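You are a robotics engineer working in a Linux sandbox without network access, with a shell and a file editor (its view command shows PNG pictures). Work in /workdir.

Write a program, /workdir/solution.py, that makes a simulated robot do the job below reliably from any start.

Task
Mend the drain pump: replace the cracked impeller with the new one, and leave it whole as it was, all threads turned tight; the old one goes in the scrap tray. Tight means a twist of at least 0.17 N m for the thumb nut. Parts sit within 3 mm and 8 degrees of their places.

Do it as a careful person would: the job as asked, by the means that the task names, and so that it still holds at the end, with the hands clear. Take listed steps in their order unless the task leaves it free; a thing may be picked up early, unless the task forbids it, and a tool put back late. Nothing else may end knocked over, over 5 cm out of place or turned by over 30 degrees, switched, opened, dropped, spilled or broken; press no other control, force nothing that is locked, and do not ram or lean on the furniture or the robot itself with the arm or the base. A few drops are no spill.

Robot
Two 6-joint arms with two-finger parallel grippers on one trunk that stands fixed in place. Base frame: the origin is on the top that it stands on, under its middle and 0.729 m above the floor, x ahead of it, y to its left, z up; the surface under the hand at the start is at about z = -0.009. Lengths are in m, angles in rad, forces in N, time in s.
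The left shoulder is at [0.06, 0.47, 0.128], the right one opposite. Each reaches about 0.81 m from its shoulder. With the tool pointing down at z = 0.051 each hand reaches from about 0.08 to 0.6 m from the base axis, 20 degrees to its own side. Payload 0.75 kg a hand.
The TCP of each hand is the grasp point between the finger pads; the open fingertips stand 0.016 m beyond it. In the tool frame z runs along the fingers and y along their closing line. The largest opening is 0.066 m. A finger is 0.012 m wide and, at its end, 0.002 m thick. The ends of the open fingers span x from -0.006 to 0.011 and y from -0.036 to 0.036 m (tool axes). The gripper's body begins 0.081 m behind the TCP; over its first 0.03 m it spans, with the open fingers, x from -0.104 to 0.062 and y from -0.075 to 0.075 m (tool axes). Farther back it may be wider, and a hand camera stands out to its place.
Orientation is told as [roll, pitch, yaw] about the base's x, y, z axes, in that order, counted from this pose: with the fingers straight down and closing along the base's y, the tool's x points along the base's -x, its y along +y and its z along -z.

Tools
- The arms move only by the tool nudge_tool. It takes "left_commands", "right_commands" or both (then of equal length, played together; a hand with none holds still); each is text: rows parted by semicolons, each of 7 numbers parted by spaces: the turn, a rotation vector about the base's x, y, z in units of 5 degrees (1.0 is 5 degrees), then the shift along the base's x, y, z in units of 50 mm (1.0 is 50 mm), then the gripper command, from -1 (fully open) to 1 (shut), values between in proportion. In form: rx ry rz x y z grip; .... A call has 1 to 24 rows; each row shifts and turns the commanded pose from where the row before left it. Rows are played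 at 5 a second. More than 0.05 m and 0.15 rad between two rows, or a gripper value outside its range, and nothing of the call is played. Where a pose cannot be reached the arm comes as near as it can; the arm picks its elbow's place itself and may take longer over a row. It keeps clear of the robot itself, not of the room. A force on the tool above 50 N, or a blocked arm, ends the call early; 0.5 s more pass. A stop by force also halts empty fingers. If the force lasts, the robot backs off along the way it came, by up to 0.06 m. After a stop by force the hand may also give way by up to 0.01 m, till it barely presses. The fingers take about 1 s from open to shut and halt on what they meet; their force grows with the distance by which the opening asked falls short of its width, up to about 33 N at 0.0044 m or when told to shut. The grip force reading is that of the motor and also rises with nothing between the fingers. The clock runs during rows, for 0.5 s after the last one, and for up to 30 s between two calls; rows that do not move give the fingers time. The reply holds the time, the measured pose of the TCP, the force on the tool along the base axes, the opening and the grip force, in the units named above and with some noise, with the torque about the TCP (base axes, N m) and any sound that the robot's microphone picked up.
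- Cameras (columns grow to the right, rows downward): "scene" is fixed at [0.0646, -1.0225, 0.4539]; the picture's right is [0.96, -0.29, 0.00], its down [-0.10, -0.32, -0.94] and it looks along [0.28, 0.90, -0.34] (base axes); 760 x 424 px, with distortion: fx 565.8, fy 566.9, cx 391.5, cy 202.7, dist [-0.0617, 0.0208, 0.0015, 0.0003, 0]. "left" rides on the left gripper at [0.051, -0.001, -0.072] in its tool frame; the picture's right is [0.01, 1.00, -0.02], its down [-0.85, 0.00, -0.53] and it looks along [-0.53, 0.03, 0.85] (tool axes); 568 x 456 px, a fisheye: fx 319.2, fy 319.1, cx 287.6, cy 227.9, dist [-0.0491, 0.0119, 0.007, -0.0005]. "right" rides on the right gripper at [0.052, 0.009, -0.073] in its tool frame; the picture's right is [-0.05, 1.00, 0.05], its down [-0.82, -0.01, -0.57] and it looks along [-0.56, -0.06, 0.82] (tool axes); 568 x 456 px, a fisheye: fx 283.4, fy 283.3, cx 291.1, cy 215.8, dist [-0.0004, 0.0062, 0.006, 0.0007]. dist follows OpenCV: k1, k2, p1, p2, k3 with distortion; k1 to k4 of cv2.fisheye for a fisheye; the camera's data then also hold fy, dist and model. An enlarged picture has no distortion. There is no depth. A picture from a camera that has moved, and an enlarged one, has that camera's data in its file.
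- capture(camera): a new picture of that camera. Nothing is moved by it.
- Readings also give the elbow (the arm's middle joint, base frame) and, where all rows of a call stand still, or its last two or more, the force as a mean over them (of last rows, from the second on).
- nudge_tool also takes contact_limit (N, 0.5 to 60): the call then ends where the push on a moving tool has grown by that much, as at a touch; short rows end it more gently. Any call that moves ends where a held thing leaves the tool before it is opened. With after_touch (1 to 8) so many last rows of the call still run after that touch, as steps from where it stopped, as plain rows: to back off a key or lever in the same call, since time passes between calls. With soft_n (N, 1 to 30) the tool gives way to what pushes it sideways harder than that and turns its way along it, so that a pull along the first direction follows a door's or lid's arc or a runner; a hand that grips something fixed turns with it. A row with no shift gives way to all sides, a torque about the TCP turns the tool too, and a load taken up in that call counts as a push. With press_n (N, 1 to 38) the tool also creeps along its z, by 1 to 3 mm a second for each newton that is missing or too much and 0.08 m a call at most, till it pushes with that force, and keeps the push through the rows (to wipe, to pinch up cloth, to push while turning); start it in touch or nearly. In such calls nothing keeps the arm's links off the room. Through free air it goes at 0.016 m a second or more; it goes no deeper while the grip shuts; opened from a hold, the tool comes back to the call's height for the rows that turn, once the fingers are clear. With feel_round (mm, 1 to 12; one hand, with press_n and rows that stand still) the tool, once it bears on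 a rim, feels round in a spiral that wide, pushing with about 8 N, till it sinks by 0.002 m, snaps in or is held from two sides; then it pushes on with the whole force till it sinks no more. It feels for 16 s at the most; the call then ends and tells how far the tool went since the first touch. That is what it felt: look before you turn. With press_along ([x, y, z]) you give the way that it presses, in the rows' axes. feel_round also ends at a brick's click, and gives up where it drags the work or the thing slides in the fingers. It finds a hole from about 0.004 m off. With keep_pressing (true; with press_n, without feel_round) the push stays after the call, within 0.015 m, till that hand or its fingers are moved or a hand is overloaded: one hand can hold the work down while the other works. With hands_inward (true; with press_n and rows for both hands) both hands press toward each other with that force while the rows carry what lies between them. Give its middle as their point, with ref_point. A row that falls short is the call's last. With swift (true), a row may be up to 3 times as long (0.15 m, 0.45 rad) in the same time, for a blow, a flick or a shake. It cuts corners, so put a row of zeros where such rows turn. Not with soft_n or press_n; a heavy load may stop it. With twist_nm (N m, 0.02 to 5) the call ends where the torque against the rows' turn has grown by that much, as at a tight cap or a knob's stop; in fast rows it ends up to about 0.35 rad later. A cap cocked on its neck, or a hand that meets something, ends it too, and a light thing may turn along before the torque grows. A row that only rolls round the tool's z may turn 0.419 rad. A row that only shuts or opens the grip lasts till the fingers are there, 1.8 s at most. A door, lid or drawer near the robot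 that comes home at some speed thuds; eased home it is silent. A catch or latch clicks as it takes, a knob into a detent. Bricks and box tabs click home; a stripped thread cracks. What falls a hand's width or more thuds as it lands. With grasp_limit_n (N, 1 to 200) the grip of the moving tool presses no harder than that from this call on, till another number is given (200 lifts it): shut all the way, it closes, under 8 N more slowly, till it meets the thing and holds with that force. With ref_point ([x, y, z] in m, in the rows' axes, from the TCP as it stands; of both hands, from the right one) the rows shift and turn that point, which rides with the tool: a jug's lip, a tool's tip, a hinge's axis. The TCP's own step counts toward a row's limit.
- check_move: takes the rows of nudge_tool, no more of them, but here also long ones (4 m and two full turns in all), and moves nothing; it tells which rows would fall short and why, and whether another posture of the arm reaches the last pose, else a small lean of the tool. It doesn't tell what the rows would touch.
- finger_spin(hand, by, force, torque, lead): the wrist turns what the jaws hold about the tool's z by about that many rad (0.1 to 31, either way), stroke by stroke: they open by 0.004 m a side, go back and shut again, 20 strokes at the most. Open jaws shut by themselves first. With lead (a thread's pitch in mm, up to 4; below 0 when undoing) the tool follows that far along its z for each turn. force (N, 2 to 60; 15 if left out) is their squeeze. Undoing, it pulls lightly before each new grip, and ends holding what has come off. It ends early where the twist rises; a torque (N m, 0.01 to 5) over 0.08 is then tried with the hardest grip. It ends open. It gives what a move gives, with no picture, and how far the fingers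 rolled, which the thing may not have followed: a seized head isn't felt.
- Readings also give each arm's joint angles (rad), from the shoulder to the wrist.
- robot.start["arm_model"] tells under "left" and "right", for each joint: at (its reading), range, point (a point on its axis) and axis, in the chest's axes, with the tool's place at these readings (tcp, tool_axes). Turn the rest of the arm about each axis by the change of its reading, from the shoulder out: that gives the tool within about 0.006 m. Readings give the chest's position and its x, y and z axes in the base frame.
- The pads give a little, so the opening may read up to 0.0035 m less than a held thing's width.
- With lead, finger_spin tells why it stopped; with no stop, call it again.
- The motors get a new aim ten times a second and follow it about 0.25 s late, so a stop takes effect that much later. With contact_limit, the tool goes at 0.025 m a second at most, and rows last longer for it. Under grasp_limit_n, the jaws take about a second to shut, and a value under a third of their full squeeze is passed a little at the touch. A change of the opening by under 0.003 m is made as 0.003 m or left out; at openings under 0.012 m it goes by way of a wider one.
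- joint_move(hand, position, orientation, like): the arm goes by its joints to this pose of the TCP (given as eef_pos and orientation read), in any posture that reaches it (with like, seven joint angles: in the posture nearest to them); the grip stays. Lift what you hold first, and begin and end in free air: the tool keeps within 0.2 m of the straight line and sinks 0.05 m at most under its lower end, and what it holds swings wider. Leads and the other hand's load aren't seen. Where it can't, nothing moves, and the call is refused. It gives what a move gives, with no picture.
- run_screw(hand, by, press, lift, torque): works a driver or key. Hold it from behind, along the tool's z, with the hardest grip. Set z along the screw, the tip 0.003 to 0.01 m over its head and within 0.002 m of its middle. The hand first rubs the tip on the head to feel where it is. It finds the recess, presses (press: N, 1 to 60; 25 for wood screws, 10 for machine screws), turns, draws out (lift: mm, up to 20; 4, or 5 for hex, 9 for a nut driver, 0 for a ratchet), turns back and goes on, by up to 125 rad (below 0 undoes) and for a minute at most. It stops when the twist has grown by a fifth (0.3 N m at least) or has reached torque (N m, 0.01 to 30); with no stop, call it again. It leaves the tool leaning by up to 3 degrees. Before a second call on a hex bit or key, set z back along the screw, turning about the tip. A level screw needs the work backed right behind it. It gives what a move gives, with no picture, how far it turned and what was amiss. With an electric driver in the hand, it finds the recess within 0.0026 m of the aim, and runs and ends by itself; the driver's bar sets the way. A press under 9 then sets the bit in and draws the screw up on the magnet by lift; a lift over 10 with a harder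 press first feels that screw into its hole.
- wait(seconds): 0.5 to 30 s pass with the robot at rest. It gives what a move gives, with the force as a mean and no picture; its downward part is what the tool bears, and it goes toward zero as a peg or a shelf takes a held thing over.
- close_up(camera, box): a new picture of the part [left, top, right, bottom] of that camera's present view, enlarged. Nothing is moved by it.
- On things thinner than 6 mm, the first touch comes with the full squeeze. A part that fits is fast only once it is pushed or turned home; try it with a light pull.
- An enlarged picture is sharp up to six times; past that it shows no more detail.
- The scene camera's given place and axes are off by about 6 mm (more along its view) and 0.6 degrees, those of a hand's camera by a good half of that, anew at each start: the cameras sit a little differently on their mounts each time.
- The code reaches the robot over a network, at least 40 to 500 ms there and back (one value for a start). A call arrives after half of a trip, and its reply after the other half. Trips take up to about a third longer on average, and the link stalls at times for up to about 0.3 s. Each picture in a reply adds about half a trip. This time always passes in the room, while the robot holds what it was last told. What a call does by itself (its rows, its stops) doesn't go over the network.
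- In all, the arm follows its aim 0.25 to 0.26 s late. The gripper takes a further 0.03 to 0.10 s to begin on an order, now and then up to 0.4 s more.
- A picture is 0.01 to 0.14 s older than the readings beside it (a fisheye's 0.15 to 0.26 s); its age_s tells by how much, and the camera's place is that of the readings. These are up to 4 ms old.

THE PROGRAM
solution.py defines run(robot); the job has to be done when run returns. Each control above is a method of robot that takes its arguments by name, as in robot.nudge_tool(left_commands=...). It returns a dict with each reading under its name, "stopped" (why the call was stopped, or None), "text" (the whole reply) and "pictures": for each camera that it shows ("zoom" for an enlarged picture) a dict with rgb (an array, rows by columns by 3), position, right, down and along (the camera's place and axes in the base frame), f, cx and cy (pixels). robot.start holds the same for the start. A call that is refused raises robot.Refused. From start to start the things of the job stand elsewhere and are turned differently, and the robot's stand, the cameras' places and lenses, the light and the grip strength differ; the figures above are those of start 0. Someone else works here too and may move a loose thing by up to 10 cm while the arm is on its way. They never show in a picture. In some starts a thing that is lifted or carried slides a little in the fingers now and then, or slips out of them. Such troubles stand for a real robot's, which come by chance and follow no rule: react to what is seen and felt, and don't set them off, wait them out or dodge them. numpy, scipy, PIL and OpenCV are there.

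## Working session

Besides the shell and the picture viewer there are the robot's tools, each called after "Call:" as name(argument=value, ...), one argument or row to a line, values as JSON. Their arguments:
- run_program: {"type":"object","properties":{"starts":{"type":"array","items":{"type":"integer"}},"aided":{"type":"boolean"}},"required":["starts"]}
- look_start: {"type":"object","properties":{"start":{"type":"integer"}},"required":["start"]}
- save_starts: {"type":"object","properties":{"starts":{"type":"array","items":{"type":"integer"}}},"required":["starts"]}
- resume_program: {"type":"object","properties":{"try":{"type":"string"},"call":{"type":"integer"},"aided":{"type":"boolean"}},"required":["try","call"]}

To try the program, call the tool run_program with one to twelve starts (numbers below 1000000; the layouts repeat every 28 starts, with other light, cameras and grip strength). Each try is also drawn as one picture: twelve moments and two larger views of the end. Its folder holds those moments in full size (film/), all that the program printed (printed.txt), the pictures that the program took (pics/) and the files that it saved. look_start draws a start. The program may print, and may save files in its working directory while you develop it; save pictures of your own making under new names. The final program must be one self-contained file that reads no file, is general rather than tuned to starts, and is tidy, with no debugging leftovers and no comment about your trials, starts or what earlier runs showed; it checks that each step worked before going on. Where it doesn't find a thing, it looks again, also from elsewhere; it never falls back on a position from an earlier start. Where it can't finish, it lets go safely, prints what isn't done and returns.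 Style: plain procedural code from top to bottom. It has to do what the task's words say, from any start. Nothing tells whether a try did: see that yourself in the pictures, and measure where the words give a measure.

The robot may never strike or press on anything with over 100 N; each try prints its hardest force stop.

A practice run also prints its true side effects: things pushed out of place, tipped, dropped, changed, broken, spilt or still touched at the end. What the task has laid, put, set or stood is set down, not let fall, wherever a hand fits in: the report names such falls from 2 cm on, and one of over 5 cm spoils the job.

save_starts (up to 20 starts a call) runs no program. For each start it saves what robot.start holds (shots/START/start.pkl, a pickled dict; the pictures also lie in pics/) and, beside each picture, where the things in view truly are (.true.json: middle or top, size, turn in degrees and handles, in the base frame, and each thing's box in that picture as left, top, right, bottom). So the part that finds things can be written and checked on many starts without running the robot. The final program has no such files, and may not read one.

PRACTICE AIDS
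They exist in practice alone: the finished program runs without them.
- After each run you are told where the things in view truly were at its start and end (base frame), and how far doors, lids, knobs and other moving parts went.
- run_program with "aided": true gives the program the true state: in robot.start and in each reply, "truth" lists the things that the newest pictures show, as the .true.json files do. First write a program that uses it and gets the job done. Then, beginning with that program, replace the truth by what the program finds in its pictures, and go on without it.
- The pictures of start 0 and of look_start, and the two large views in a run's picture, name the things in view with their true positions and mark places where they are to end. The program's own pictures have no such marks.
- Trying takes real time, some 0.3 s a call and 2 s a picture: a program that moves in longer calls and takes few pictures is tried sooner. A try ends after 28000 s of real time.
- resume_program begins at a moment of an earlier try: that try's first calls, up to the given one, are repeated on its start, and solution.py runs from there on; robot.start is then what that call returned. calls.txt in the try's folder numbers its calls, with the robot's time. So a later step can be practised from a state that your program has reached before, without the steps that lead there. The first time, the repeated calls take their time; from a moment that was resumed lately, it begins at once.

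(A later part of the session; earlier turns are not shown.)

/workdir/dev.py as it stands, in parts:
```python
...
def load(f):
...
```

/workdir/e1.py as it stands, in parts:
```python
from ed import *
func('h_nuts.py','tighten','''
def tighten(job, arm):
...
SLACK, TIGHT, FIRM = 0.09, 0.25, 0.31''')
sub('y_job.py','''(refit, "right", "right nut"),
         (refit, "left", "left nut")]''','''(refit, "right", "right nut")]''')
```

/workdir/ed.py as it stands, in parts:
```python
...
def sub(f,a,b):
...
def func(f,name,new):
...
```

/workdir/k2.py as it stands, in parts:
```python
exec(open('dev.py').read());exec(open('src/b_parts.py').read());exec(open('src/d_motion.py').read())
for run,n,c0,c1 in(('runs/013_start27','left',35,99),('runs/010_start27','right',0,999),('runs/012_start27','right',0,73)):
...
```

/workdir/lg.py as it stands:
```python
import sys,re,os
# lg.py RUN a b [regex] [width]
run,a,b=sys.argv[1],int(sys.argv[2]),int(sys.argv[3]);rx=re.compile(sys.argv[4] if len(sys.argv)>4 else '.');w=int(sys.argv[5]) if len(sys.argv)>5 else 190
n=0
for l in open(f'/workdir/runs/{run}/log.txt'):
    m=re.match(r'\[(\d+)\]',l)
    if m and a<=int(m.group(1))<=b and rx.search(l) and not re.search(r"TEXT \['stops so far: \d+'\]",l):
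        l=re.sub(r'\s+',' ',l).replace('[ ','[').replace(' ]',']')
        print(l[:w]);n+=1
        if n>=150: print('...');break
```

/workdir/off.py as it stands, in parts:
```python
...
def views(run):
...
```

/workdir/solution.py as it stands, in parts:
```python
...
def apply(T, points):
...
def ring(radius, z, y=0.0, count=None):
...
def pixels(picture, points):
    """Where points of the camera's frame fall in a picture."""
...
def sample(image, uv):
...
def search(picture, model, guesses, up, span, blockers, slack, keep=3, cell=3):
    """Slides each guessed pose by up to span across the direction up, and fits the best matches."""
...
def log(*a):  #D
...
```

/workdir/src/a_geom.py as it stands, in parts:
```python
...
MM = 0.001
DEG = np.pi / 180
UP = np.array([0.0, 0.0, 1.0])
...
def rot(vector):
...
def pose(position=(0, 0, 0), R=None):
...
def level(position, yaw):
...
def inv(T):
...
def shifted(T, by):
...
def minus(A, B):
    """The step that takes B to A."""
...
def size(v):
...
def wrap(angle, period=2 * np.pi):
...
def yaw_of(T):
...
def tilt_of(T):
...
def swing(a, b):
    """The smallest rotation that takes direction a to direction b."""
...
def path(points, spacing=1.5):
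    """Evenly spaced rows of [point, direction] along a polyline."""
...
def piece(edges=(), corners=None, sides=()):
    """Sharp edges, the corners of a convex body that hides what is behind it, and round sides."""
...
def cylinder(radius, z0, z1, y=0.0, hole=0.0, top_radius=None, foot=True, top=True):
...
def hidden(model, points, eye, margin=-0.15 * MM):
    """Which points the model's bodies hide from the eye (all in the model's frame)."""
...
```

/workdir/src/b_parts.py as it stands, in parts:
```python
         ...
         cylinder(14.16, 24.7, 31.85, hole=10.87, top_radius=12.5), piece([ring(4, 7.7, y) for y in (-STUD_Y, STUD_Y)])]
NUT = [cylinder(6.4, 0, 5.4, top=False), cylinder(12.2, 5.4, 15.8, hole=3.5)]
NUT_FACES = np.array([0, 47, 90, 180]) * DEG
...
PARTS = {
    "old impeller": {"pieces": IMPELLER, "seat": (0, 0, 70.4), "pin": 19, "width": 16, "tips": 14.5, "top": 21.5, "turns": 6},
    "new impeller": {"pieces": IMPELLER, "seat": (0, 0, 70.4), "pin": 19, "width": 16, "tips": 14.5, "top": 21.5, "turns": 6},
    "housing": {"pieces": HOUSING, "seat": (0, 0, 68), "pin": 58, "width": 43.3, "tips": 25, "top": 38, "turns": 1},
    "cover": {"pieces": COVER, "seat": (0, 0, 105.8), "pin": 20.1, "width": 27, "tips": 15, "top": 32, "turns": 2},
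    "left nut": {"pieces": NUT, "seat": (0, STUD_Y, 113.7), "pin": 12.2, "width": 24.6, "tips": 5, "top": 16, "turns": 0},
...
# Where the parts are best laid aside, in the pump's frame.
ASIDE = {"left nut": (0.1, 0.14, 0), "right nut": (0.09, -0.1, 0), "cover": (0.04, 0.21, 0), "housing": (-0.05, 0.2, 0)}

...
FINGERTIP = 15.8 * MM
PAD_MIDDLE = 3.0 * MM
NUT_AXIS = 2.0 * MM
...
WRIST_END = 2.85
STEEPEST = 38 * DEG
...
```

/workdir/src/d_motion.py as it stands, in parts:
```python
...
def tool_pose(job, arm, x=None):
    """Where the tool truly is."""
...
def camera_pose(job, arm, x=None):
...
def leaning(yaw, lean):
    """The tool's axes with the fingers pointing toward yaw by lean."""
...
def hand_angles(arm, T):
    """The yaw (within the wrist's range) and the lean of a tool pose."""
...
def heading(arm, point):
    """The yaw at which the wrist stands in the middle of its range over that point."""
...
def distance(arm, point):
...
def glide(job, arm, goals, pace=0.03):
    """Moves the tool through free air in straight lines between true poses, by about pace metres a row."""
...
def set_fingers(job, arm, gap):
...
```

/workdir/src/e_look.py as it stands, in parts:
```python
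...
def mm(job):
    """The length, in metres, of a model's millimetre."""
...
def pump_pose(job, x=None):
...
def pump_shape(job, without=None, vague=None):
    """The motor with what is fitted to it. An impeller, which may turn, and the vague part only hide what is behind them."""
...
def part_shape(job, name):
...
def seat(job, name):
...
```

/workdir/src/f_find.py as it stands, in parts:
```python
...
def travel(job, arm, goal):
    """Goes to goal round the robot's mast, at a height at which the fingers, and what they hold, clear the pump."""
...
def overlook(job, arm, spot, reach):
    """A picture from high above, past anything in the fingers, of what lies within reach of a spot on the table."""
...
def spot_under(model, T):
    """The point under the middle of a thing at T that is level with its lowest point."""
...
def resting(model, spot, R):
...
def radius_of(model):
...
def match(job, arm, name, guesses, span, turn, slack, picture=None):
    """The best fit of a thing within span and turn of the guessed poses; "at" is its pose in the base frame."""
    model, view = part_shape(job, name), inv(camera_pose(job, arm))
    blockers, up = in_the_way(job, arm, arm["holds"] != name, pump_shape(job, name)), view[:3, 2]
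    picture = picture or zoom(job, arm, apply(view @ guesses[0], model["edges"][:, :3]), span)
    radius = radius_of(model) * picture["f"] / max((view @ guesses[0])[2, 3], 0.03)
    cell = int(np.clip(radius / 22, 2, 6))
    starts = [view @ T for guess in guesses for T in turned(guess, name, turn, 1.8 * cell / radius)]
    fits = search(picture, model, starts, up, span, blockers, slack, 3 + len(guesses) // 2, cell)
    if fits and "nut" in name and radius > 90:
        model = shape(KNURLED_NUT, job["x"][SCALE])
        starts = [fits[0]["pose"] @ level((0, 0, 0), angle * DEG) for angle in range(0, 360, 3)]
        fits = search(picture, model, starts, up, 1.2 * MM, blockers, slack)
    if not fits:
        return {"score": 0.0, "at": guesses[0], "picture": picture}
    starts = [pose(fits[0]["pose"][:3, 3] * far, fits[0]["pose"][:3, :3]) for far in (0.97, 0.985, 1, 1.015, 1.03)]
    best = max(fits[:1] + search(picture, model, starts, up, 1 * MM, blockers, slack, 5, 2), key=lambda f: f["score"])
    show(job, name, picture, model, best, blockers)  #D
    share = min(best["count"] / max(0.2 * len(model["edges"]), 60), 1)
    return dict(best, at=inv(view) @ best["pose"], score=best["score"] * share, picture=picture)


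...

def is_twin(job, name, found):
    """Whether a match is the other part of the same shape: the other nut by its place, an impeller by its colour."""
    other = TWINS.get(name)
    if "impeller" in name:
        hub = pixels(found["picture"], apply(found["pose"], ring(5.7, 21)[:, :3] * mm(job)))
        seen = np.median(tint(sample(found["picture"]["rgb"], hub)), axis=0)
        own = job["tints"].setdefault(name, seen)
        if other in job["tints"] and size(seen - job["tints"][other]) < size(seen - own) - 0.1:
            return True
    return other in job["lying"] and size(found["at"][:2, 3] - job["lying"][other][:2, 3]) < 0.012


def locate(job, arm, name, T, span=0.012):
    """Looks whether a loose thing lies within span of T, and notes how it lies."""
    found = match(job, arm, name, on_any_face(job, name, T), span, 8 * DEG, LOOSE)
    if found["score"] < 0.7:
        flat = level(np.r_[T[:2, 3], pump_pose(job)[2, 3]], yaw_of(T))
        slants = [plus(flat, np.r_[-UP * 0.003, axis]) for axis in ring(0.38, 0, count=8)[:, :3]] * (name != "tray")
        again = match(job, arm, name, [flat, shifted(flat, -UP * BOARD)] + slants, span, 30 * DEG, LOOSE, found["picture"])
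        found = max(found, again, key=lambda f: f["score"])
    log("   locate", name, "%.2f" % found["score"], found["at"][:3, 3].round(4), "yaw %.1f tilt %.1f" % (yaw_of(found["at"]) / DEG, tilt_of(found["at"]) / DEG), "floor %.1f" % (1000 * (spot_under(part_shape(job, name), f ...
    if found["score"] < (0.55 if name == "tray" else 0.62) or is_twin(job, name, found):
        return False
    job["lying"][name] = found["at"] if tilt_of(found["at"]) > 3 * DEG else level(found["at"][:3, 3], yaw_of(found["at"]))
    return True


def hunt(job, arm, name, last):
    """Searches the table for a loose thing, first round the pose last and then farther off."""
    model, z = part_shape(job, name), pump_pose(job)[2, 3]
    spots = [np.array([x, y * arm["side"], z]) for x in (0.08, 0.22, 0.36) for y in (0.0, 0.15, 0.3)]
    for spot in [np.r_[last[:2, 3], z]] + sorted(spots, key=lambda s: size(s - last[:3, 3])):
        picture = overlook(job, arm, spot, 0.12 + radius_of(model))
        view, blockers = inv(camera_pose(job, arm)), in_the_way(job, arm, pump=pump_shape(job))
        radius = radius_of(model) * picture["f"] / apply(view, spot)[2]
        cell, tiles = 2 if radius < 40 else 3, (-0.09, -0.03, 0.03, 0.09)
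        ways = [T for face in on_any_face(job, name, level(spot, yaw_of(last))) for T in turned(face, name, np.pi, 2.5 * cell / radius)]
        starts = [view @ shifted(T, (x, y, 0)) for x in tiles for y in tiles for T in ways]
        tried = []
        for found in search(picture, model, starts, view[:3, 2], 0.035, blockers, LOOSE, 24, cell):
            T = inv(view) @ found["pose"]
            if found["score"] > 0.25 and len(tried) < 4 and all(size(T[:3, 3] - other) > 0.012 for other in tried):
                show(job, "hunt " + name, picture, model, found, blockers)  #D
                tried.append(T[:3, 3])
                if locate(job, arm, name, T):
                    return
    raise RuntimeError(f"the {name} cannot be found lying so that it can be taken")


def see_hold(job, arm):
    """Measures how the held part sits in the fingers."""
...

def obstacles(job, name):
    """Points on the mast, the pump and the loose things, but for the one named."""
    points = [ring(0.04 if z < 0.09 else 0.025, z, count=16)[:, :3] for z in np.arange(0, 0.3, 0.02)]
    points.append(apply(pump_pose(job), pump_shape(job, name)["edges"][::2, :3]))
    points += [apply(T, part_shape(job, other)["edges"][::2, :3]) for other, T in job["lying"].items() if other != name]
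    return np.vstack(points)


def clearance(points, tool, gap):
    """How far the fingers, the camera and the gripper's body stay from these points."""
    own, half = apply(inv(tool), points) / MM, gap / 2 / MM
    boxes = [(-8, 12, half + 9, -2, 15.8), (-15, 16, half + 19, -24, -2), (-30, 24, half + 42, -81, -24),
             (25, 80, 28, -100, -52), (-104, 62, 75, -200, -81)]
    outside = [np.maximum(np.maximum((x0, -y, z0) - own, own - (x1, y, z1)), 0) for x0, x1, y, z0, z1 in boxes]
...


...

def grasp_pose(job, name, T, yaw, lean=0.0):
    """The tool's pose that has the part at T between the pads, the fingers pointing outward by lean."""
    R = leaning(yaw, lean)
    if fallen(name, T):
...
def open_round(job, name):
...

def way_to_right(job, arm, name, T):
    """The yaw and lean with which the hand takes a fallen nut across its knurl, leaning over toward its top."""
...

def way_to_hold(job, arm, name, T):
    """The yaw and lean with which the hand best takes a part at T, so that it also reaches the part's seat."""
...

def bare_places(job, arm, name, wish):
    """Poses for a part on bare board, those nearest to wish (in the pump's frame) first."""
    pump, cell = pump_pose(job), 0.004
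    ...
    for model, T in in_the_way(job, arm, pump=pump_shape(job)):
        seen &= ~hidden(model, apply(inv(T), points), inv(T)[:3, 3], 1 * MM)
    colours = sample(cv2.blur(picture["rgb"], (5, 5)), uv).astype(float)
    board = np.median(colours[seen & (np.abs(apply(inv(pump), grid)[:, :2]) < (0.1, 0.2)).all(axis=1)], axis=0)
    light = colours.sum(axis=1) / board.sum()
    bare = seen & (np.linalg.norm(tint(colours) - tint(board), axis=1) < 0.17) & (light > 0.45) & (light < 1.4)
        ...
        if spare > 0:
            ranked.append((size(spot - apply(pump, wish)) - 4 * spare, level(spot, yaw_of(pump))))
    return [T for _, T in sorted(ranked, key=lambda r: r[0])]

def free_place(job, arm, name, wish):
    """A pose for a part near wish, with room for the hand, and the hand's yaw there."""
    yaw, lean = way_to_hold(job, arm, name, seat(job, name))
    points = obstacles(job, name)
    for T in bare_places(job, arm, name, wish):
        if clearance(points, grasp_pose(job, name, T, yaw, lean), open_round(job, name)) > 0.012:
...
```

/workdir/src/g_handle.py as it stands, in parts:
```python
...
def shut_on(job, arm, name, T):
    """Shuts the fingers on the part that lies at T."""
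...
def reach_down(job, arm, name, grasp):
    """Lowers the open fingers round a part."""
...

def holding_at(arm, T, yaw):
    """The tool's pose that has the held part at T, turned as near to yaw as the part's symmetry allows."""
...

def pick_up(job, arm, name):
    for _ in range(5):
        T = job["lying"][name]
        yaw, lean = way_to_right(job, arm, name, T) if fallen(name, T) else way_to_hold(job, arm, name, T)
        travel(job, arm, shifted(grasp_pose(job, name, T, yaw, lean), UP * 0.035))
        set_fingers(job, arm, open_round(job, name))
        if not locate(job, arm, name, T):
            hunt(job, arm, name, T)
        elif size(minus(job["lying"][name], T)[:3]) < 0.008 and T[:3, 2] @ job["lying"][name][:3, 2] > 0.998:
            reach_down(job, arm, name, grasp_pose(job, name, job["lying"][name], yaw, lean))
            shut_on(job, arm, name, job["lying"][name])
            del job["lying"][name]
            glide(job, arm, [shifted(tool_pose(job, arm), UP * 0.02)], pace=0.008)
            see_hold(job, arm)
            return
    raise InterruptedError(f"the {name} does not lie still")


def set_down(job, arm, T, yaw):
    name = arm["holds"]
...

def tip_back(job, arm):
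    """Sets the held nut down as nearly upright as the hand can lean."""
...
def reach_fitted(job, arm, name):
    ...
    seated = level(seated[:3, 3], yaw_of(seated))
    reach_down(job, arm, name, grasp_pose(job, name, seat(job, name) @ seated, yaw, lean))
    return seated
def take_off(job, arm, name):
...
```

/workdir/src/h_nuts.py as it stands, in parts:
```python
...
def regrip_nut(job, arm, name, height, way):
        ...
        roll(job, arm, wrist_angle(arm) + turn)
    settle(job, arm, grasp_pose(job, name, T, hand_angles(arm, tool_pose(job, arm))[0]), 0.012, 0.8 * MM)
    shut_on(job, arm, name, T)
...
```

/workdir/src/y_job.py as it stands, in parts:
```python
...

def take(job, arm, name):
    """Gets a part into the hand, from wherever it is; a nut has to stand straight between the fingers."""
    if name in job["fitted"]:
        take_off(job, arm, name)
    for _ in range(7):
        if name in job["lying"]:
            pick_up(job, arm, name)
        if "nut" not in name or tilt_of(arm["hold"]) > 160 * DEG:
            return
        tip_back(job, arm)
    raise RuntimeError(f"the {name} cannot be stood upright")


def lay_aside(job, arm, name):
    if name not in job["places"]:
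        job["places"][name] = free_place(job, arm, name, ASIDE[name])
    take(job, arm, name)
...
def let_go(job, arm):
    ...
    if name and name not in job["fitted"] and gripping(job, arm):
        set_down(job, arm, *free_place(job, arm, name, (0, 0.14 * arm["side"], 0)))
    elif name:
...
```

```bash
cd /workdir && for s in 7 12 13 15 16 20 22; do echo "== $s"; awk '/INJECT/{print; f=1} f&&/locate/&&($0~/ 0\.(6[2-9]|[7-9][0-9]) /){print; f=0} f&&/seated/&&($0~/ 0\.[5-9][0-9] \[/){print;f=0}' runs/038_start$s/log.txt | tr -s ' ' | cut -c1-100 | sed 's/locate [a-z ]*//' | paste - - ; done; python3 mont.py v/a.jpg 2 0.9 runs/038_start21/d*bare.jpg; ls runs/038_start21/film runs/038_start21/pics | tr '\n' ' ' | cut -c1-600
```

```text
== 7
[139] INJECT left nut [0.033 0.155 0.185]	[159] 0.64 [0.4359 0.1298 0.0141] yaw 89.7 tilt 97.2 floor -11.2
== 12
[126] INJECT left nut [0.095 0.131 0.184]	[143] 0.68 [0.3174 0.1296 0.0091] yaw 0.0 tilt 0.9 floor -3.4
[270] INJECT right nut [ 0.095 -0.097 0.183]	[287] 0.91 [0.268 0.02 0.0355] yaw -4.4 tilt 90.0 floor 10.5
== 13
[129] INJECT left nut [0.082 0.194 0.174]	[146] 0.70 [ 0.2992 0.2117 -0.0001] yaw 135.9 tilt 18.0 floor -9.3
[341] INJECT housing [-0.002 0.004 0.185]	
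== 15
[218] INJECT right nut [-0.041 -0.16 0.183]	[234] 0.63 [ 0.1945 -0.0255 0.0034] yaw -141.5 tilt 29.8 floor -1.2
[525] INJECT housing [-0.035 0.191 0.085]	[547] 0.85 [0.1229 0.2315 0.0024] yaw 20.6 tilt 0.6 floor 0.1
[610] INJECT old impeller [ 0.012 -0.142 0.242]	[627] 0.85 [ 0.2731 -0.0332 0.001 ] yaw 22.2 tilt 0.2 floor -0.2
[770] INJECT cover [-0.012 0.07 0.185]	[787] 0.68 [0.1973 0.0564 0.0086] yaw 22.5 tilt 17.9 floor -11.2
== 16
[255] INJECT cover [0.015 0.211 0.175]	[272] 0.87 [0.2103 0.2188 0.0038] yaw 10.4 tilt 0.3 floor -2.3
[419] INJECT new impeller [-0.058 -0.071 0.179]	[436] 0.89 [ 0.1884 -0.0737 0.0103] yaw 34.9 tilt 13.1 floor -0.6
[545] INJECT cover [0.008 0.177 0.177]	[562] 0.73 [0.2134 0.2092 0.0032] yaw 11.3 tilt 4.1 floor -5.1
[614] INJECT left nut [0.067 0.184 0.153]	[631] 0.64 [0.3752 0.2406 0.0269] yaw 102.1 tilt 101.1 floor 7.3
== 20
[253] INJECT cover [0.018 0.193 0.173]	[270] 0.91 [0.2557 0.1655 0.0117] yaw -3.3 tilt 0.1 floor -0.4
[330] INJECT housing [-0.05 0.188 0.184]	[352] 0.84 [0.1889 0.1826 0.0125] yaw -4.1 tilt 0.2 floor 0.2
[417] INJECT old impeller [ 0.074 -0.119 0.254]	[434] 0.85 [ 0.2856 -0.1026 0.0102] yaw 10.3 tilt 0.1 floor -1.1
[482] INJECT new impeller [-0.052 -0.083 0.175]	[499] 0.86 [ 0.1383 -0.1094 0.0111] yaw 6.2 tilt 0.2 floor -0.3
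[565] INJECT housing [-0.059 0.18 0.18 ]	[587] 0.87 [0.1878 0.1983 0.0121] yaw -4.5 tilt 0.2 floor 0.3
[644] INJECT cover [-0.005 0.127 0.177]	[661] 0.94 [0.2445 0.1659 0.0122] yaw -4.0 tilt 0.3 floor -0.4
[846] INJECT right nut [ 0.085 -0.084 0.182]	[862] 0.63 [ 0.3371 -0.1393 0.0318] yaw -0.0 tilt 179.3 floor 4.5
== 22
[114] INJECT left nut [0.072 0.172 0.183]	[131] 0.71 [0.293 0.1533 0.024 ] yaw -157.1 tilt 88.4 floor 6.7
runs/038_start21/film: 00_0s.png 01_17s.png 02_33s.png 03_57s.png 04_76s.png 05_90s.png 06_110s.png 07_125s.png 08_153s.png 09_183s.png 10_207s.png 11_243s.png  runs/038_start21/pics: 000_left.json 000_left.png 000_right.json 000_right.png 000_scene.json 000_scene.png 005_zoom.json 005_zoom.png 009_zoom.json 009_zoom.png 012_zoom.json 012_zoom.png 015_zoom.json 015_zoom.png 017_zoom.json 017_zoom.png 021_zoom.json 021_zoom.png 024_zoom.json 024_zoom.png 026_zoom.json 026_zoom.png 027_zoom.json 027_zoom.png 030_zoom.json 030_zoom.png 031_zoom.json 031_zoom.png 035_zoom.json 035_zoom.png 037_zoo
```

View /workdir/v/a.jpg

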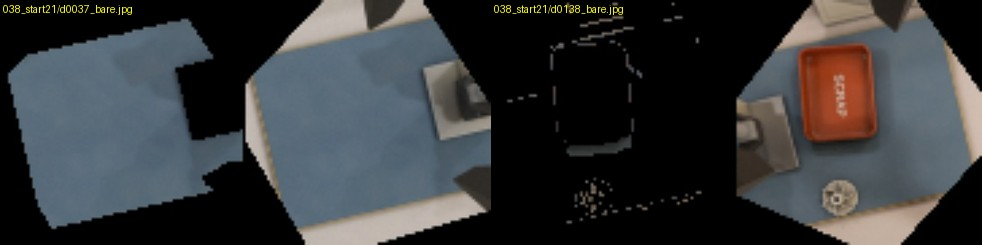

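```bash
cd /workdir && python3 lg.py 038_start7 139 230 'locate|way' 100 | head -24; python3 lg.py 038_start20 846 990 'locate|way|tip back|shut|set down' 110| head -24; python3 lg.py 038_start22 114 150 'locate|way|creep|TROUBLE' 110; python3 mont.py v/a.jpg 4 0.45 $(ls runs/038_start7/d01[5-7]*nut.jpg | tail -n +4 | head -4) $(ls runs/038_start12/d028[6-9]*nut.jpg | head -2) $(ls runs/038_start15/d023[34]*nut.jpg | head -2) $(ls runs/038_start22/d01[34]*nut.jpg | head -4) $(ls runs/038_start20/d08[6-9]*nut.jpg | tail -n +2| head -8)
```

```text
[156] locate left nut 0.57 [0.2661 -0.0286 0.0234] yaw 30.7 tilt 102.5 floor -3.1 
[157] locate left nut 0.56 [0.1807 0.0358 0.0335] yaw -14.7 tilt 90.6 floor 9.9 
[158] locate left nut 0.58 [0.2098 0.0216 0.0328] yaw 165.3 tilt 89.5 floor 9.5 
[159] locate left nut 0.64 [0.4359 0.1298 0.0141] yaw 89.7 tilt 97.2 floor -11.2 
[159] way left nut [27.708 -1.576 0.663] facing -0.74 
[162] locate left nut 0.37 [0.446 0.1521 0.0033] yaw 130.9 tilt 44.2 floor -12.7 
[166] locate left nut 0.64 [0.473 0.1943 0.0416] yaw 83.9 tilt 86.4 floor 18.5 
[166] way left nut [28.945 -1.677 0.663] facing -0.59 
[169] locate left nut 0.37 [0.4698 0.1926 0.0185] yaw 75.8 tilt 95.0 floor -6.2 
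[173] locate left nut 0.65 [0.4612 0.1592 0.0227] yaw -0.0 tilt 59.4 floor 3.6 
[173] way left nut [27.899 -0.001 0.] facing -0.66 
[176] locate left nut 0.63 [0.4465 0.167 0.0277] yaw 165.0 tilt 70.1 floor 6.8 
[176] way left nut [26.392 0. 0.] facing -0.66 
[178] locate left nut 0.49 [0.4488 0.1631 0.0218] yaw 131.7 tilt 68.7 floor 1.1 
[182] locate left nut 0.53 [0.4733 0.2001 0.0059] yaw 74.0 tilt 86.1 floor -17.1 
[183] locate left nut 0.58 [0.5625 0.1576 0.0312] yaw 72.5 tilt 85.2 floor 8.3 
[184] locate left nut 0.52 [0.4659 0.223 0.0113] yaw -101.4 tilt 91.8 floor -12.7 
[185] locate left nut 0.63 [0.4696 0.1979 0.0473] yaw 73.4 tilt 85.5 floor 24.3 
[185] way left nut [28.907 -1.86 0.663] facing -0.59 
[188] locate left nut 0.35 [0.4595 0.2169 0.0246] yaw -52.0 tilt 93.1 floor 0.4 
[192] locate left nut 0.67 [0.4587 0.1558 0.0277] yaw -0.1 tilt 59.3 floor 8.7 
[207] locate left nut 0.69 [0.4579 0.1479 0.0312] yaw -0.1 tilt 59.7 floor 12.1 
[207] way left nut [27.837 -0.003 0.] facing -0.68 
[210] locate left nut 0.38 [0.4718 0.1526 0.0243] yaw -88.7 tilt 86.9 floor 1.2 
[862] locate right nut 0.63 [0.3371 -0.1393 0.0318] yaw -0.0 tilt 179.3 floor 4.5 
[862] way right nut [11.238 1.473 0.] facing 0.87 
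[865] locate right nut 0.73 [0.3379 -0.1376 0.0254] yaw -36.7 tilt 179.8 floor -1.8 
[875] * shut right tip [136.2 -131.8 -0.1] lean [0.3 0.4] F [-0.2 -0.7 1.1] M [-0.04 -0.02 0.02] gap 0.0217 le
[879] tip back tilt 142 turn 2.60 lean -0.66 [0.2533 -0.1289 0.0122] 
[890] set down [1.3 2.6 -1.4] 
[893] locate right nut 0.59 [0.2588 -0.125 0.0074] yaw -5.5 tilt 1.9 floor -5.0 
[898] locate right nut 0.67 [0.2596 -0.13 0.0296] yaw 0.0 tilt 179.5 floor 2.3 
[898] way right nut [16.481 0.439 0.663] facing 1.04 
[901] locate right nut 0.77 [0.2586 -0.1254 0.0278] yaw 94.5 tilt 179.6 floor 0.5 
[908] * shut right tip [54.4 -130.2 8.3] lean [29.8 18.7] F [-0.9 0.7 2.5] M [0.02 0.04 0.03] gap 0.0209 lead 
[913] tip back tilt 105 turn 2.60 lean -0.66 [0.2613 -0.1289 0.0122] 
[924] set down [0.7 -0.6 -0.2] 
[927] locate right nut 0.56 [0.2694 -0.1267 0.0244] yaw -155.1 tilt 93.1 floor -0.1 
[932] locate right nut 0.97 [0.268 -0.0153 0.0238] yaw -22.4 tilt 90.0 floor 0.0 
[932] way right nut [10.804 -0.391 0.] facing 1.14 
[935] locate right nut 0.00 [0.268 -0.0153 0.0238] yaw -22.4 tilt 90.0 floor 0.0 
[940] locate right nut 0.64 [0.2698 -0.1294 0.027] yaw -148.5 tilt 92.9 floor 2.5 
[940] way right nut [24.556 0.496 0.663] facing 1.02 
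[943] locate right nut 0.73 [0.2519 -0.1364 0.0233] yaw -152.2 tilt 89.7 floor -0.5 
[943] way right nut [17.965 0.499 0.497] facing 1.05 
[945] locate right nut 0.77 [0.2521 -0.1371 0.0229] yaw -151.6 tilt 89.9 floor -0.8 
[952] * shut right tip [56.8 -137.8 8.6] lean [22.3 15.4] F [-1.3 -1.2 2.3] M [0.05 0. -0.02] gap 0.0209 lead 
[956] tip back tilt 80 turn 0.00 lean 0.66 [0.2613 -0.1009 0.0122] 
[116] TROUBLE left nut injected 
[131] locate left nut 0.71 [0.293 0.1533 0.024] yaw -157.1 tilt 88.4 floor 6.7 
[131] way left nut [16.456 0.4 0.663] facing -0.94 
[134] locate left nut 0.85 [0.2938 0.1502 0.017] yaw 24.0 tilt 90.1 floor -0.5 
[135] creep [2.2 -1. -35.3 7.6 -0. -2.6] behind 2.7 F [-3. 4.5 7.5] 
[136] creep [-1.1 -1.8 -30.7 15.5 6.1 -10.1] behind 7.0 F [-4.4 9.9 12.7] 
[136] TROUBLE left nut the fingers met something above the left nut 
```

View /workdir/v/a.jpg

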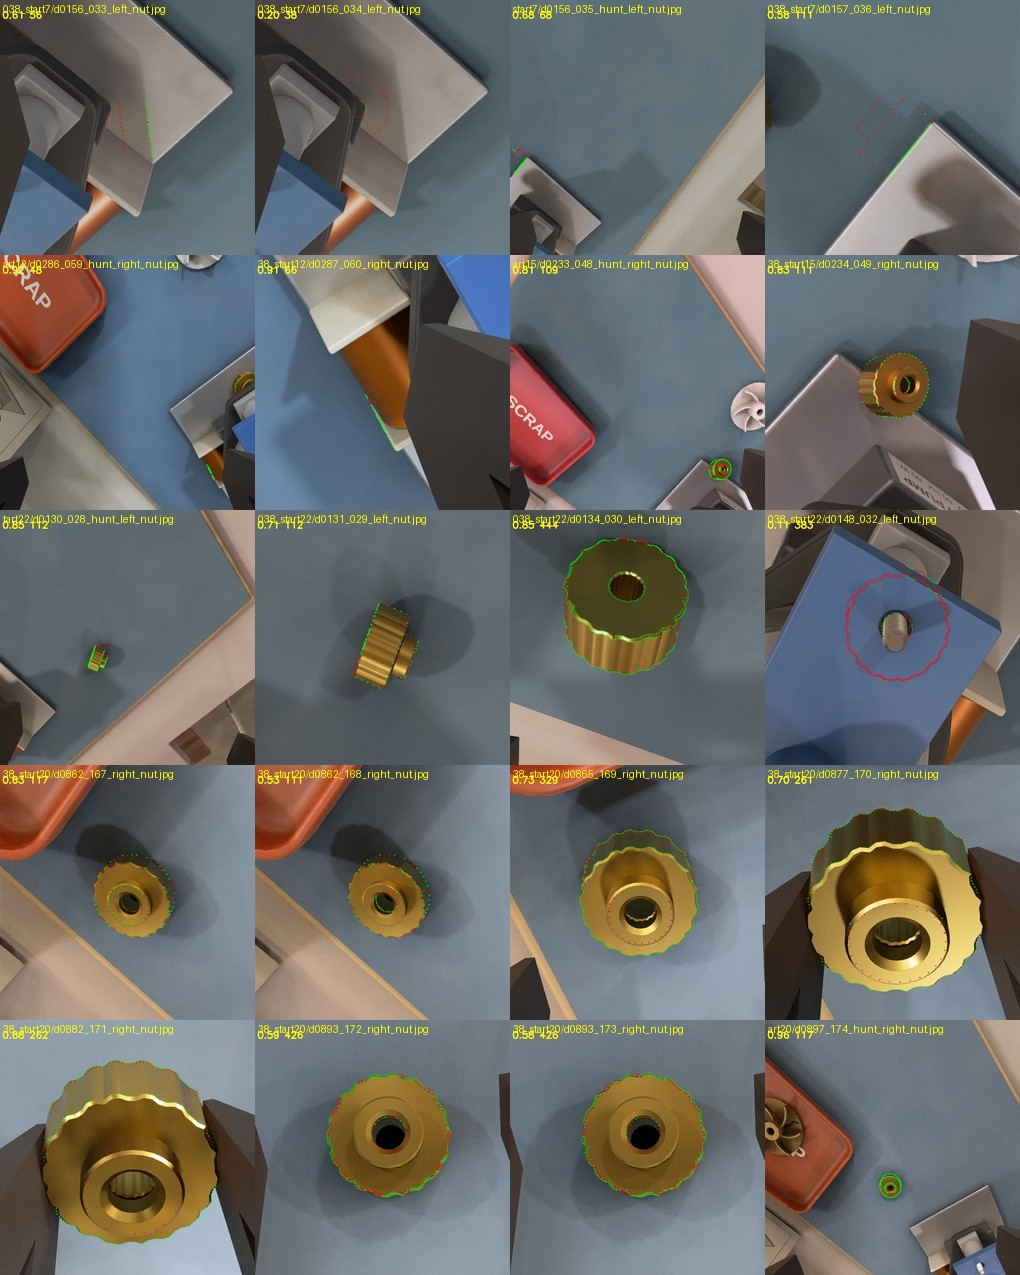

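```bash
cd /workdir && python3 - <<'E'
import re,glob,collections,pickle,cv2,numpy as np
C=collections.Counter();R={}
for f in glob.glob('runs/03[35]_start*/log.txt'):
    step=0
    for l in open(f):
        m=re.search(r'CHECKPOINT s(\d)',l)
        if m: step=int(m.group(1))
        m=re.search(r'way ([a-z ]+) \[(.*)\] usual (\S+)',l)
        if m:
            v=[float(x) for x in m.group(2).split()];k=(step<5,m.group(1))
            C[k+(round(v[1]-float(m.group(3)),1)+0,v[2] if v[2] in(.15,.3) else 'least')]+=1;R[k]=min(R.get(k,1),v[3])
print([(k,v) for k,v in sorted(C.items(),key=str) if k[2]!=0 or k[3]!='least']);print(R)
import solution as S
out=[]
for d in sorted(glob.glob('runs/03[58]_start*')):
    f=open(d+'/views.pkl','rb');H=[]
    while True:
        try: v=pickle.load(f)
        except EOFError: break
        if v['tag'].endswith('nut') and v['found']['score']>.72 and v['found']['count']>200:
            im=cv2.imread(d+'/'+v['name']+'.jpg');uv=S.pixels(v['meta'],S.apply(v['found']['pose'],np.r_[S.ring(9,15.8)[:,:3],S.ring(10,9)[:,:3]]*v['scale']*1e-3))
            H.append(np.median(S.sample(cv2.cvtColor(im,cv2.COLOR_BGR2HSV),uv),axis=0))
    H=np.array(H);out.append('h%d-%d s%d'%(2*H[:,0].min(),2*H[:,0].max(),H[:,1].min()))
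print(*out,sep=' | ')
f=open('runs/038_start20/views.pkl','rb');ims=[]
while True:
    try: v=pickle.load(f)
    except EOFError: break
    if v['name'][:9] in('d0877_170','d0865_169') or v['name'][:5]=='d0945':
        im=cv2.resize(cv2.imread('runs/038_start20/'+v['name']+'.jpg'),None,fx=2,fy=2)
        for r,z in((7.1,0.4),(7.1,5.35),(4.2,0)):
            for u in S.pixels(v['meta'],S.apply(v['found']['pose'],S.ring(r,z)[:,:3]*v['scale']*1e-3)): cv2.circle(im,tuple(int(x*2+1) for x in u),2,(255,0,255),-1)
        c=(S.pixels(v['meta'],v['found']['pose'][None,:3,3])[0]*2).astype(int);im=np.pad(im,((300,300),(300,300),(0,0)));ims.append(im[c[1]+40:c[1]+540,c[0]+50:c[0]+550])
cv2.imwrite('v/a.jpg',cv2.resize(np.hstack(ims[:3]),None,fx=.75,fy=.75))
E
```

```text
[((False, 'new impeller', -0.3, 'least'), 3), ((False, 'new impeller', -0.6, 'least'), 3), ((False, 'new impeller', -0.9, 'least'), 1), ((False, 'new impeller', -2.4, 'least'), 1), ((False, 'new impeller', 0.0, 0.3), 1), ((False, 'new impeller', 0.9, 'least'), 2), ((False, 'new impeller', 1.2, 'least'), 1), ((False, 'right nut', -0.6, 'least'), 1), ((False, 'right nut', 0.3, 'least'), 5), ((False, 'right nut', 0.6, 'least'), 2), ((False, 'right nut', 0.9, 0.3), 1), ((True, 'housing', -0.4, 'least'), 2)]
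{(True, 'left nut'): 0.0, (True, 'right nut'): 0.0, (True, 'cover'): 0.012, (True, 'housing'): 0.012, (True, 'old impeller'): 0.009, (False, 'new impeller'): 0.013, (False, 'housing'): 0.013, (False, 'cover'): 0.015, (False, 'left nut'): 0.0, (False, 'right nut'): 0.008}
h34-41 s124 | h40-53 s136 | h40-50 s128 | h38-52 s113 | h44-56 s107 | h34-44 s166 | h40-46 s121 | h34-58 s106 | h36-60 s85 | h36-49 s122 | h38-58 s102 | h32-42 s116 | h44-46 s162 | h42-47 s142 | h30-42 s125 | h40-54 s151 | h40-52 s126 | h44-50 s145 | h36-50 s149 | h34-40 s128
```

View /workdir/v/a.jpg

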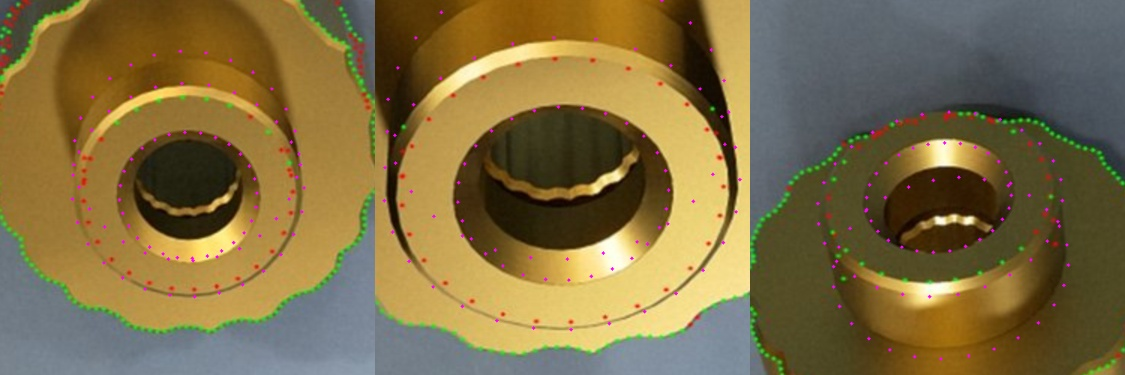

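```bash
cd /workdir && python3 - <<'E'
from ed import *
sub('b_parts.py','NUT = [cylinder(6.4, 0, 5.4, top=False), cylinder(12.2, 5.4, 15.8, hole=3.5)]','NUT = [cylinder(7, 0.3, 5.4, top=False), cylinder(12.3, 5.4, 15.8, hole=3.5), piece([ring(4.4, 0)])]')
sub('b_parts.py','''               NUT[0]]''','''               NUT[0], piece([ring(radius, 0, count=60) for radius in (4.4, 6.6)])]''')
sub('b_parts.py','''"cover": (0.04, 0.21, 0), "housing": (-0.05, 0.2, 0)}''','''"cover": (0.04, 0.21, 0), "housing": (-0.05, 0.2, 0),
         "old impeller": (-0.03, -0.14, 0), "new impeller": (-0.06, -0.14, 0)}''')
sub('f_find.py','''if fits and "nut" in name and radius > 90:''','''if fits and "nut" in name and radius > 60:''')
sub('f_find.py','''def is_twin(''','''def only_brass(picture):
    """The picture without the edges that lie away from anything of the colour of brass."""
    brass = cv2.inRange(cv2.cvtColor(cv2.blur(picture["rgb"], (3, 3)), cv2.COLOR_RGB2HSV), (14, 80, 20), (36, 255, 255))
    near = cv2.dilate(cv2.medianBlur(brass, 13), np.ones((21, 21), np.uint8))[..., None] > 0
    return dict(picture, gx=picture["gx"] * near, gy=picture["gy"] * near, maps={})


def is_twin(''')
sub('f_find.py','''        picture = overlook(job, arm, spot, 0.12 + radius_of(model))
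''','''        picture = overlook(job, arm, spot, 0.12 + radius_of(model))
        picture = only_brass(picture) if "nut" in name else picture
''')
sub('f_find.py','''    if found["score"] < (0.55 if name == "tray" else 0.62) or is_twin(job, name, found):''','''    if found["score"] < (0.55 if name == "tray" else 0.6) or is_twin(job, name, found):''')
func('f_find.py','obstacles','''
def obstacles(job, name):
    """Points on the mast, on and under the pump's edges, and on the loose things but for the one named."""
    points = [ring(0.04 if z < 0.09 else 0.025, z, count=16)[:, :3] for z in np.arange(0, 0.3, 0.02)]
    edges = pump_shape(job, name)["edges"][:, :3]
    points += [apply(pump_pose(job), edges[first::4] * (1, 1, share)) for first, share in ((0, 1), (2, 1), (1, 0.65), (3, 0.3))]
    points += [apply(T, part_shape(job, other)["edges"][::2, :3]) for other, T in job["lying"].items() if other != name]
    return np.vstack(points)
''')
func('f_find.py','clearance','''
def clearance(job, arm, name, points, tool):
    """How far the hand, open round a part, stays from these points. 0 if the arm cannot bring it to that pose."""
    facing = heading(arm, tool[:3, 3])
    outward, needed = tool[:3, 2] @ rot(UP * facing)[:, 0], max(4 * (distance(arm, tool[:3, 3]) - 0.57), -0.3)
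    if outward < needed or abs(wrap(yaw_of(tool) - facing)) > WRIST_END:
        return 0.0
    own, half = apply(inv(tool), points) / MM, open_round(job, name) / 2 / MM
    boxes = [(-8, 12, half + 9, -2, 15.8), (-15, 16, half + 19, -24, -2), (-30, 24, half + 42, -81, -24),
             (25, 80, 28, -100, -52), (-104, 62, 75, -260, -81)]
    outside = [np.maximum(np.maximum((x0, -y, z0) - own, own - (x1, y, z1)), 0) for x0, x1, y, z0, z1 in boxes]
    return float(np.linalg.norm(outside, axis=2).min()) * MM
''')
func('f_find.py','fallen','')
func('f_find.py','grasp_pose','''
def grasp_pose(job, name, T, R):
    """The tool's pose, with the axes R, that has the part at T between the pads."""
    if "nut" in name and tilt_of(T) > 30 * DEG:
        knurl = apply(T, UP * 10.6 * mm(job))
        spare = knurl[2] - spot_under(part_shape(job, name), T)[2] - (2 + 7 * abs(R[2, 0]) + 18 * abs(R[2, 1])) * MM
        tips = knurl + R[:, 2] * min(3.5 * MM, spare)
    else:
        tips = apply(T, UP * (PARTS[name]["tips"] * mm(job) + 0.004 * abs(lean_in(R.T @ T[:3, :3]))))
    return pose(tips, R) @ pose((-NUT_AXIS if "nut" in name else -PAD_MIDDLE, 0, -FINGERTIP))


def lean_in(hold):
    """The hand's lean at which a part that is so held stands upright."""
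    return float(np.arctan2(-hold[0, 2], -hold[2, 2]))


def holding_at(arm, T, yaw):
    """The tool's pose that has the held part at T, turned as near to yaw as the part's symmetry allows."""
    turns = PARTS[arm["holds"]]["turns"]
    turn = wrap(yaw_of(inv(T) @ level((0, 0, 0), yaw)) - yaw_of(inv(arm["hold"])))
    return T @ level((0, 0, 0), turn - wrap(turn, 2 * np.pi / turns) if turns else turn) @ inv(arm["hold"])
''')
func('g_handle.py','holding_at','')
func('f_find.py','way_to_right','''
def way_to_work(job, arm, name):
    """The hand's yaw and lean for a part on the pump."""
    home = seat(job, name)
    yaw = heading(arm, home[:3, 3]) if name in ("cover", "housing") else yaw_of(home) - arm["side"] * 80 * DEG
    lean = np.clip((distance(arm, home[:3, 3]) - 0.5) / 0.25, 0.35 * (name == "old impeller"), 0.4)
    return yaw, float(lean) * ("nut" not in name)


def awkwardness(job, arm, name, hold):
    """By what angle a hold is off those with which the part can be fitted."""
    yaw, least = way_to_work(job, arm, name)
    turn = wrap(yaw_of(seat(job, name) @ inv(hold)) - yaw, 2 * np.pi / (PARTS[name]["turns"] or 360))
    return max(least - lean_in(hold), lean_in(hold) - max(least, 0.3), abs(turn) - 0.55, 0)
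''')
func('f_find.py','way_to_hold','''
def way_to_pick(job, arm, name, T):
    """The tool's axes with which the hand best takes a part that lies at T."""
    points, facing, (yaw, least) = obstacles(job, name), heading(arm, T[:3, 3]), way_to_work(job, arm, name)
    usual = facing
    if name in ("cover", "housing"):
        usual = yaw + wrap(yaw_of(T) - yaw_of(pump_pose(job)), 2 * np.pi / PARTS[name]["turns"])
    ways = []
    for turn in np.arange(-15, 15) * 12 * DEG:
        for lean in least + 0.1 * (np.arange(-31, 32) if "nut" in name else np.arange(-4, 5)):
            R = swing(UP, T[:3, 2]) @ leaning(usual + turn, lean)
            if -R[2, 2] > np.cos(STEEPEST) and abs(R[2, 1]) < 0.45:
                tool = grasp_pose(job, name, T, R)
                room = min(clearance(job, arm, name, points, tool) / MM, 12)
                cost = abs(wrap(yaw_of(R) - usual)) + 8 * abs(lean) + 10 * abs(R[2, 1])
                if room > 2:
                    ways.append((room - cost - 4 * (awkwardness(job, arm, name, inv(tool) @ T) > 0.01), R))
    if not ways:
        raise RuntimeError(f"the hand has no room to take the {name}")
    b = max(ways, key=lambda way: way[0]); log("   way", name, "%.1f turn %.2f lean %.2f roll %.2f" % (b[0], wrap(yaw_of(b[1]) - usual), lean_in(b[1].T @ T[:3, :3]), b[1][2, 1]))  #D
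    return max(ways, key=lambda way: way[0])[1]
''')
sub('f_find.py','''def bare_places(job, arm, name, wish):
    """Poses for a part on bare board, those nearest to wish (in the pump's frame) first."""''','''def bare_places(job, arm, name):
    """Poses for a part on bare board, the best first."""''')
sub('f_find.py','apply(pump, wish)','apply(pump, ASIDE[name])')
sub('f_find.py','''        seen &= ~hidden(model, apply(inv(T), points), inv(T)[:3, 3], 1 * MM)
''','''        seen &= ~hidden(model, apply(inv(T), points), inv(T)[:3, 3], 1 * MM)
    for other, T in job["lying"].items():
        seen &= ~hidden(part_shape(job, other), apply(inv(T), grid), (inv(T) @ camera_pose(job, arm))[:3, 3], 1 * MM)
''')
func('f_find.py','free_place','''
def free_place(job, arm, name):
    """A pose for a part on bare board, as upright as its hold allows and with room for the hand, and the hand's yaw there."""
    places, points, model = bare_places(job, arm, name), obstacles(job, name), part_shape(job, name)
    usual, least = way_to_work(job, arm, name)
    if not arm["holds"]:
        arm = dict(arm, holds=name, hold=inv(grasp_pose(job, name, seat(job, name), leaning(usual, least))) @ seat(job, name))
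    lean = float(np.clip(lean_in(arm["hold"]), -STEEPEST, STEEPEST))
    for turn in sorted(np.arange(-10, 11) * 0.3, key=abs):
        yaw = usual + turn
        for T in places:
            if abs(lean) == STEEPEST:
                T = resting(model, T[:3, 3], leaning(yaw, lean) @ arm["hold"][:3, :3])
            tool = holding_at(arm, T, yaw)
            again = grasp_pose(job, name, T, leaning(yaw_of(tool), least))
            if all(clearance(job, arm, name, points, either) > 0.012 for either in (tool, again)):
                log("   place", name, apply(inv(pump_pose(job)), T[:3, 3]).round(3), "tilt %.0f turn %.1f lean %.2f" % (tilt_of(T) / DEG, turn, lean))  #D
                return T, yaw
    raise RuntimeError(f"there is no free place for the {name}")
''')
func('g_handle.py','tip_back','')
func('g_handle.py','pick_up','''
def pick_up(job, arm, name):
    for _ in range(5):
        T = job["lying"][name]
        R = way_to_pick(job, arm, name, T)
        set_fingers(job, arm, open_round(job, name))
        travel(job, arm, shifted(grasp_pose(job, name, T, R), UP * 0.035))
        if not locate(job, arm, name, T):
            hunt(job, arm, name, T)
        elif size(minus(job["lying"][name], T)[:3]) < 0.008 and T[:3, 2] @ job["lying"][name][:3, 2] > 0.998:
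            T = job["lying"][name]
            reach_down(job, arm, name, grasp_pose(job, name, T, R))
            shut_on(job, arm, name, T)
            del job["lying"][name]
            glide(job, arm, [shifted(tool_pose(job, arm), UP * 0.02)], pace=0.008)
            see_hold(job, arm)
            return
    raise InterruptedError(f"the {name} does not lie still")
''')
sub('g_handle.py','''    yaw, lean = way_to_hold(job, arm, name, seat(job, name))
    set_fingers(job, arm, open_round(job, name))
    travel(job, arm, shifted(grasp_pose(job, name, seat(job, name), yaw, lean), UP * 0.035))''','''    R = leaning(*way_to_work(job, arm, name))
    set_fingers(job, arm, open_round(job, name))
    travel(job, arm, shifted(grasp_pose(job, name, seat(job, name), R), UP * 0.035))''')
sub('g_handle.py','seat(job, name) @ seated, yaw, lean))','seat(job, name) @ seated, R))')
sub('h_nuts.py','grasp_pose(job, name, T, hand_angles(arm, tool_pose(job, arm))[0])','grasp_pose(job, name, T, leaning(hand_angles(arm, tool_pose(job, arm))[0], 0))')
func('y_job.py','take','''
def take(job, arm, name):
    """Gets a part into the hand, from wherever it is. One that is held awkwardly is set down and taken anew."""
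    if name in job["fitted"]:
        take_off(job, arm, name)
    for _ in range(7):
        if name in job["lying"]:
            pick_up(job, arm, name)
        if awkwardness(job, arm, name, arm["hold"]) < 0.15:
            return
        set_down(job, arm, *free_place(job, arm, name))
    raise RuntimeError(f"the {name} cannot be taken upright")
''')
sub('y_job.py','free_place(job, arm, name, ASIDE[name])','free_place(job, arm, name)')
sub('y_job.py','''free_place(job, arm, name, (0, 0.14 * arm["side"], 0))''','free_place(job, arm, name)')
E
grep -h -B1 -A0 "way housing" runs/03[35]_start*/log.txt | grep "way housing" | tr -s ' ' | sed 's/\[ /[/' | awk '{d=$5-$9; if (d*d>0.01) print}' | head; python3 build.py final; python3 build.py x4.py
```

```text
[234] way housing [10.569 -1.169 0.179 0.02 ] usual -1.17
[234] way housing [10.569 -1.169 0.179 0.02 ] usual -1.17
[327] way housing [11.359 -1.22 0.08 0.02 ] usual -1.22
[327] way housing [11.359 -1.22 0.08 0.02 ] usual -1.22
[353] way housing [11.272 -1.222 0.091 0.02 ] usual -1.22
[327] way housing [8.504 -1.575 0.364 0.012] usual -1.18
[327] way housing [8.504 -1.575 0.364 0.012] usual -1.18
[276] way housing [11.599 -1.237 0.05 0.02 ] usual -1.24
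[276] way housing [11.599 -1.237 0.05 0.02 ] usual -1.24
[399] way housing [12. -1.175 0. 0.03 ] usual -1.17
unused globals []
```

```bash
cd /workdir && mkdir -p tmp && cd tmp && cat > t1.py <<'E'
import sys;sys.path.insert(0,'..')
import pickle,glob,time,numpy as np,solution as S
def states(run):
    f=open(f'../runs/{run}/states.pkl','rb')
    while True:
        try: yield pickle.load(f)
        except EOFError: return
L=[];S.log=lambda *a:L.append(a[2])
if __name__=='__main__':
  for d in sorted(glob.glob('../runs/035_start*')):
    for c,tag,j in states(d.split('/')[-1]):
        if tag=='s5':
            t=time.time();L.clear()
            for n in ['new impeller','housing','cover','left nut','right nut']:
                S.way_to_pick(j,j['arms']['left' if n in('left nut','cover','housing') else 'right'],n,j['lying'][n]);del j['lying'][n];j['fitted'].append(n)
            print(d[-2:],'%.1fs'%(time.time()-t),' | '.join(l.replace('turn ','').replace('lean ','').split(' roll')[0] for l in L))
  for run,tag,n in(('038_start22','r0.2','left nut'),('038_start15','r7.2','cover'),('038_start15','r1.2','right nut')):
    for c,t,j in states(run):
        if t==tag:
            L.clear()
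            try: S.way_to_pick(j,j['arms']['right' if 'right' in n else 'left'],n,j['lying'][n]);print(run,L)
            except RuntimeError as e: print(run,e)
E
python3 t1.py
```

```text
57 1.1s 10.5 -0.21 0.16 | 12.0 0.00 -0.00 | 12.0 0.00 -0.00 | 12.0 0.00 -0.00 | 11.8 0.21 -0.00
59 1.1s 12.0 0.00 -0.00 | 10.0 0.00 0.25 | 10.0 0.00 0.25 | 12.0 0.00 -0.00 | 11.8 0.21 -0.00
61 1.1s 11.9 0.00 0.01 | 11.7 0.00 0.04 | 11.7 0.00 0.04 | 12.0 0.00 -0.00 | 11.6 -0.42 -0.00
62 1.0s 11.2 0.00 0.10 | 11.6 0.00 0.05 | 11.6 0.00 0.05 | 12.0 0.00 -0.00 | 11.8 0.21 -0.00
63 1.1s 11.2 0.00 0.10 | 10.5 0.00 0.19 | 10.5 0.00 0.19 | 12.0 0.00 -0.00 | 12.0 0.00 -0.00
64 1.1s 12.0 0.00 -0.00 | 11.1 0.00 0.11 | 11.1 0.00 0.11 | 12.0 0.00 -0.00 | 11.2 0.00 0.10
66 1.0s 10.6 -0.63 0.10 | 11.2 0.00 0.10 | 11.2 0.00 0.10 | 12.0 0.00 -0.00 | 11.8 0.21 -0.00
68 1.1s 12.0 0.00 -0.00 | 11.8 0.00 0.02 | 11.8 0.00 0.02 | 12.0 0.00 -0.00 | 12.0 0.00 -0.00
69 1.2s 11.0 -0.42 0.08 | 12.0 0.00 -0.00 | 12.0 0.00 -0.00 | 12.0 0.00 -0.00 | 12.0 0.00 -0.00
72 1.1s 11.8 0.00 0.03 | 12.0 0.00 -0.00 | 12.0 0.00 -0.00 | 12.0 0.00 -0.00 | 11.6 0.42 -0.00
74 1.1s 12.0 0.00 -0.00 | 10.9 0.00 0.14 | 10.9 0.00 0.14 | 12.0 0.00 -0.00 | 12.0 0.00 -0.00
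038_start22 ['-6.9 turn 1.36 lean -1.30 roll -0.31']
038_start15 the hand has no room to take the cover
038_start15 the hand has no room to take the right nut
```

```bash
cd /workdir && python3 lg.py 038_start15 780 830 'locate|way' 100 | head -8; python3 mont.py v/a.jpg 4 0.45 $(ls runs/038_start15/d078[67]*cover.jpg | head -2) $(ls runs/038_start13/d036[2-9]*hunt_housing.jpg | head -1) $(ls runs/038_start13/d03[7-9]*hunt_housing.jpg | head -1)
```

```text
[787] locate cover 0.68 [0.1973 0.0564 0.0086] yaw 22.5 tilt 17.9 floor -11.2 
[787] way cover [0. -1.18 0.] usual -1.18 
[804] locate cover 0.74 [0.203 0.0482 0.0146] yaw 22.2 tilt 8.7 floor 3.3 
[804] way cover [0. -1.187 0.] usual -1.19 
[821] locate cover 0.62 [0.2597 0.0687 -0.0092] yaw 21.9 tilt 0.2 floor -10.7 
[822] locate cover 0.83 [0.202 0.0464 0.009] yaw 22.2 tilt 7.7 floor -1.1 
[822] way cover [0. -1.187 0.] usual -1.19 
```

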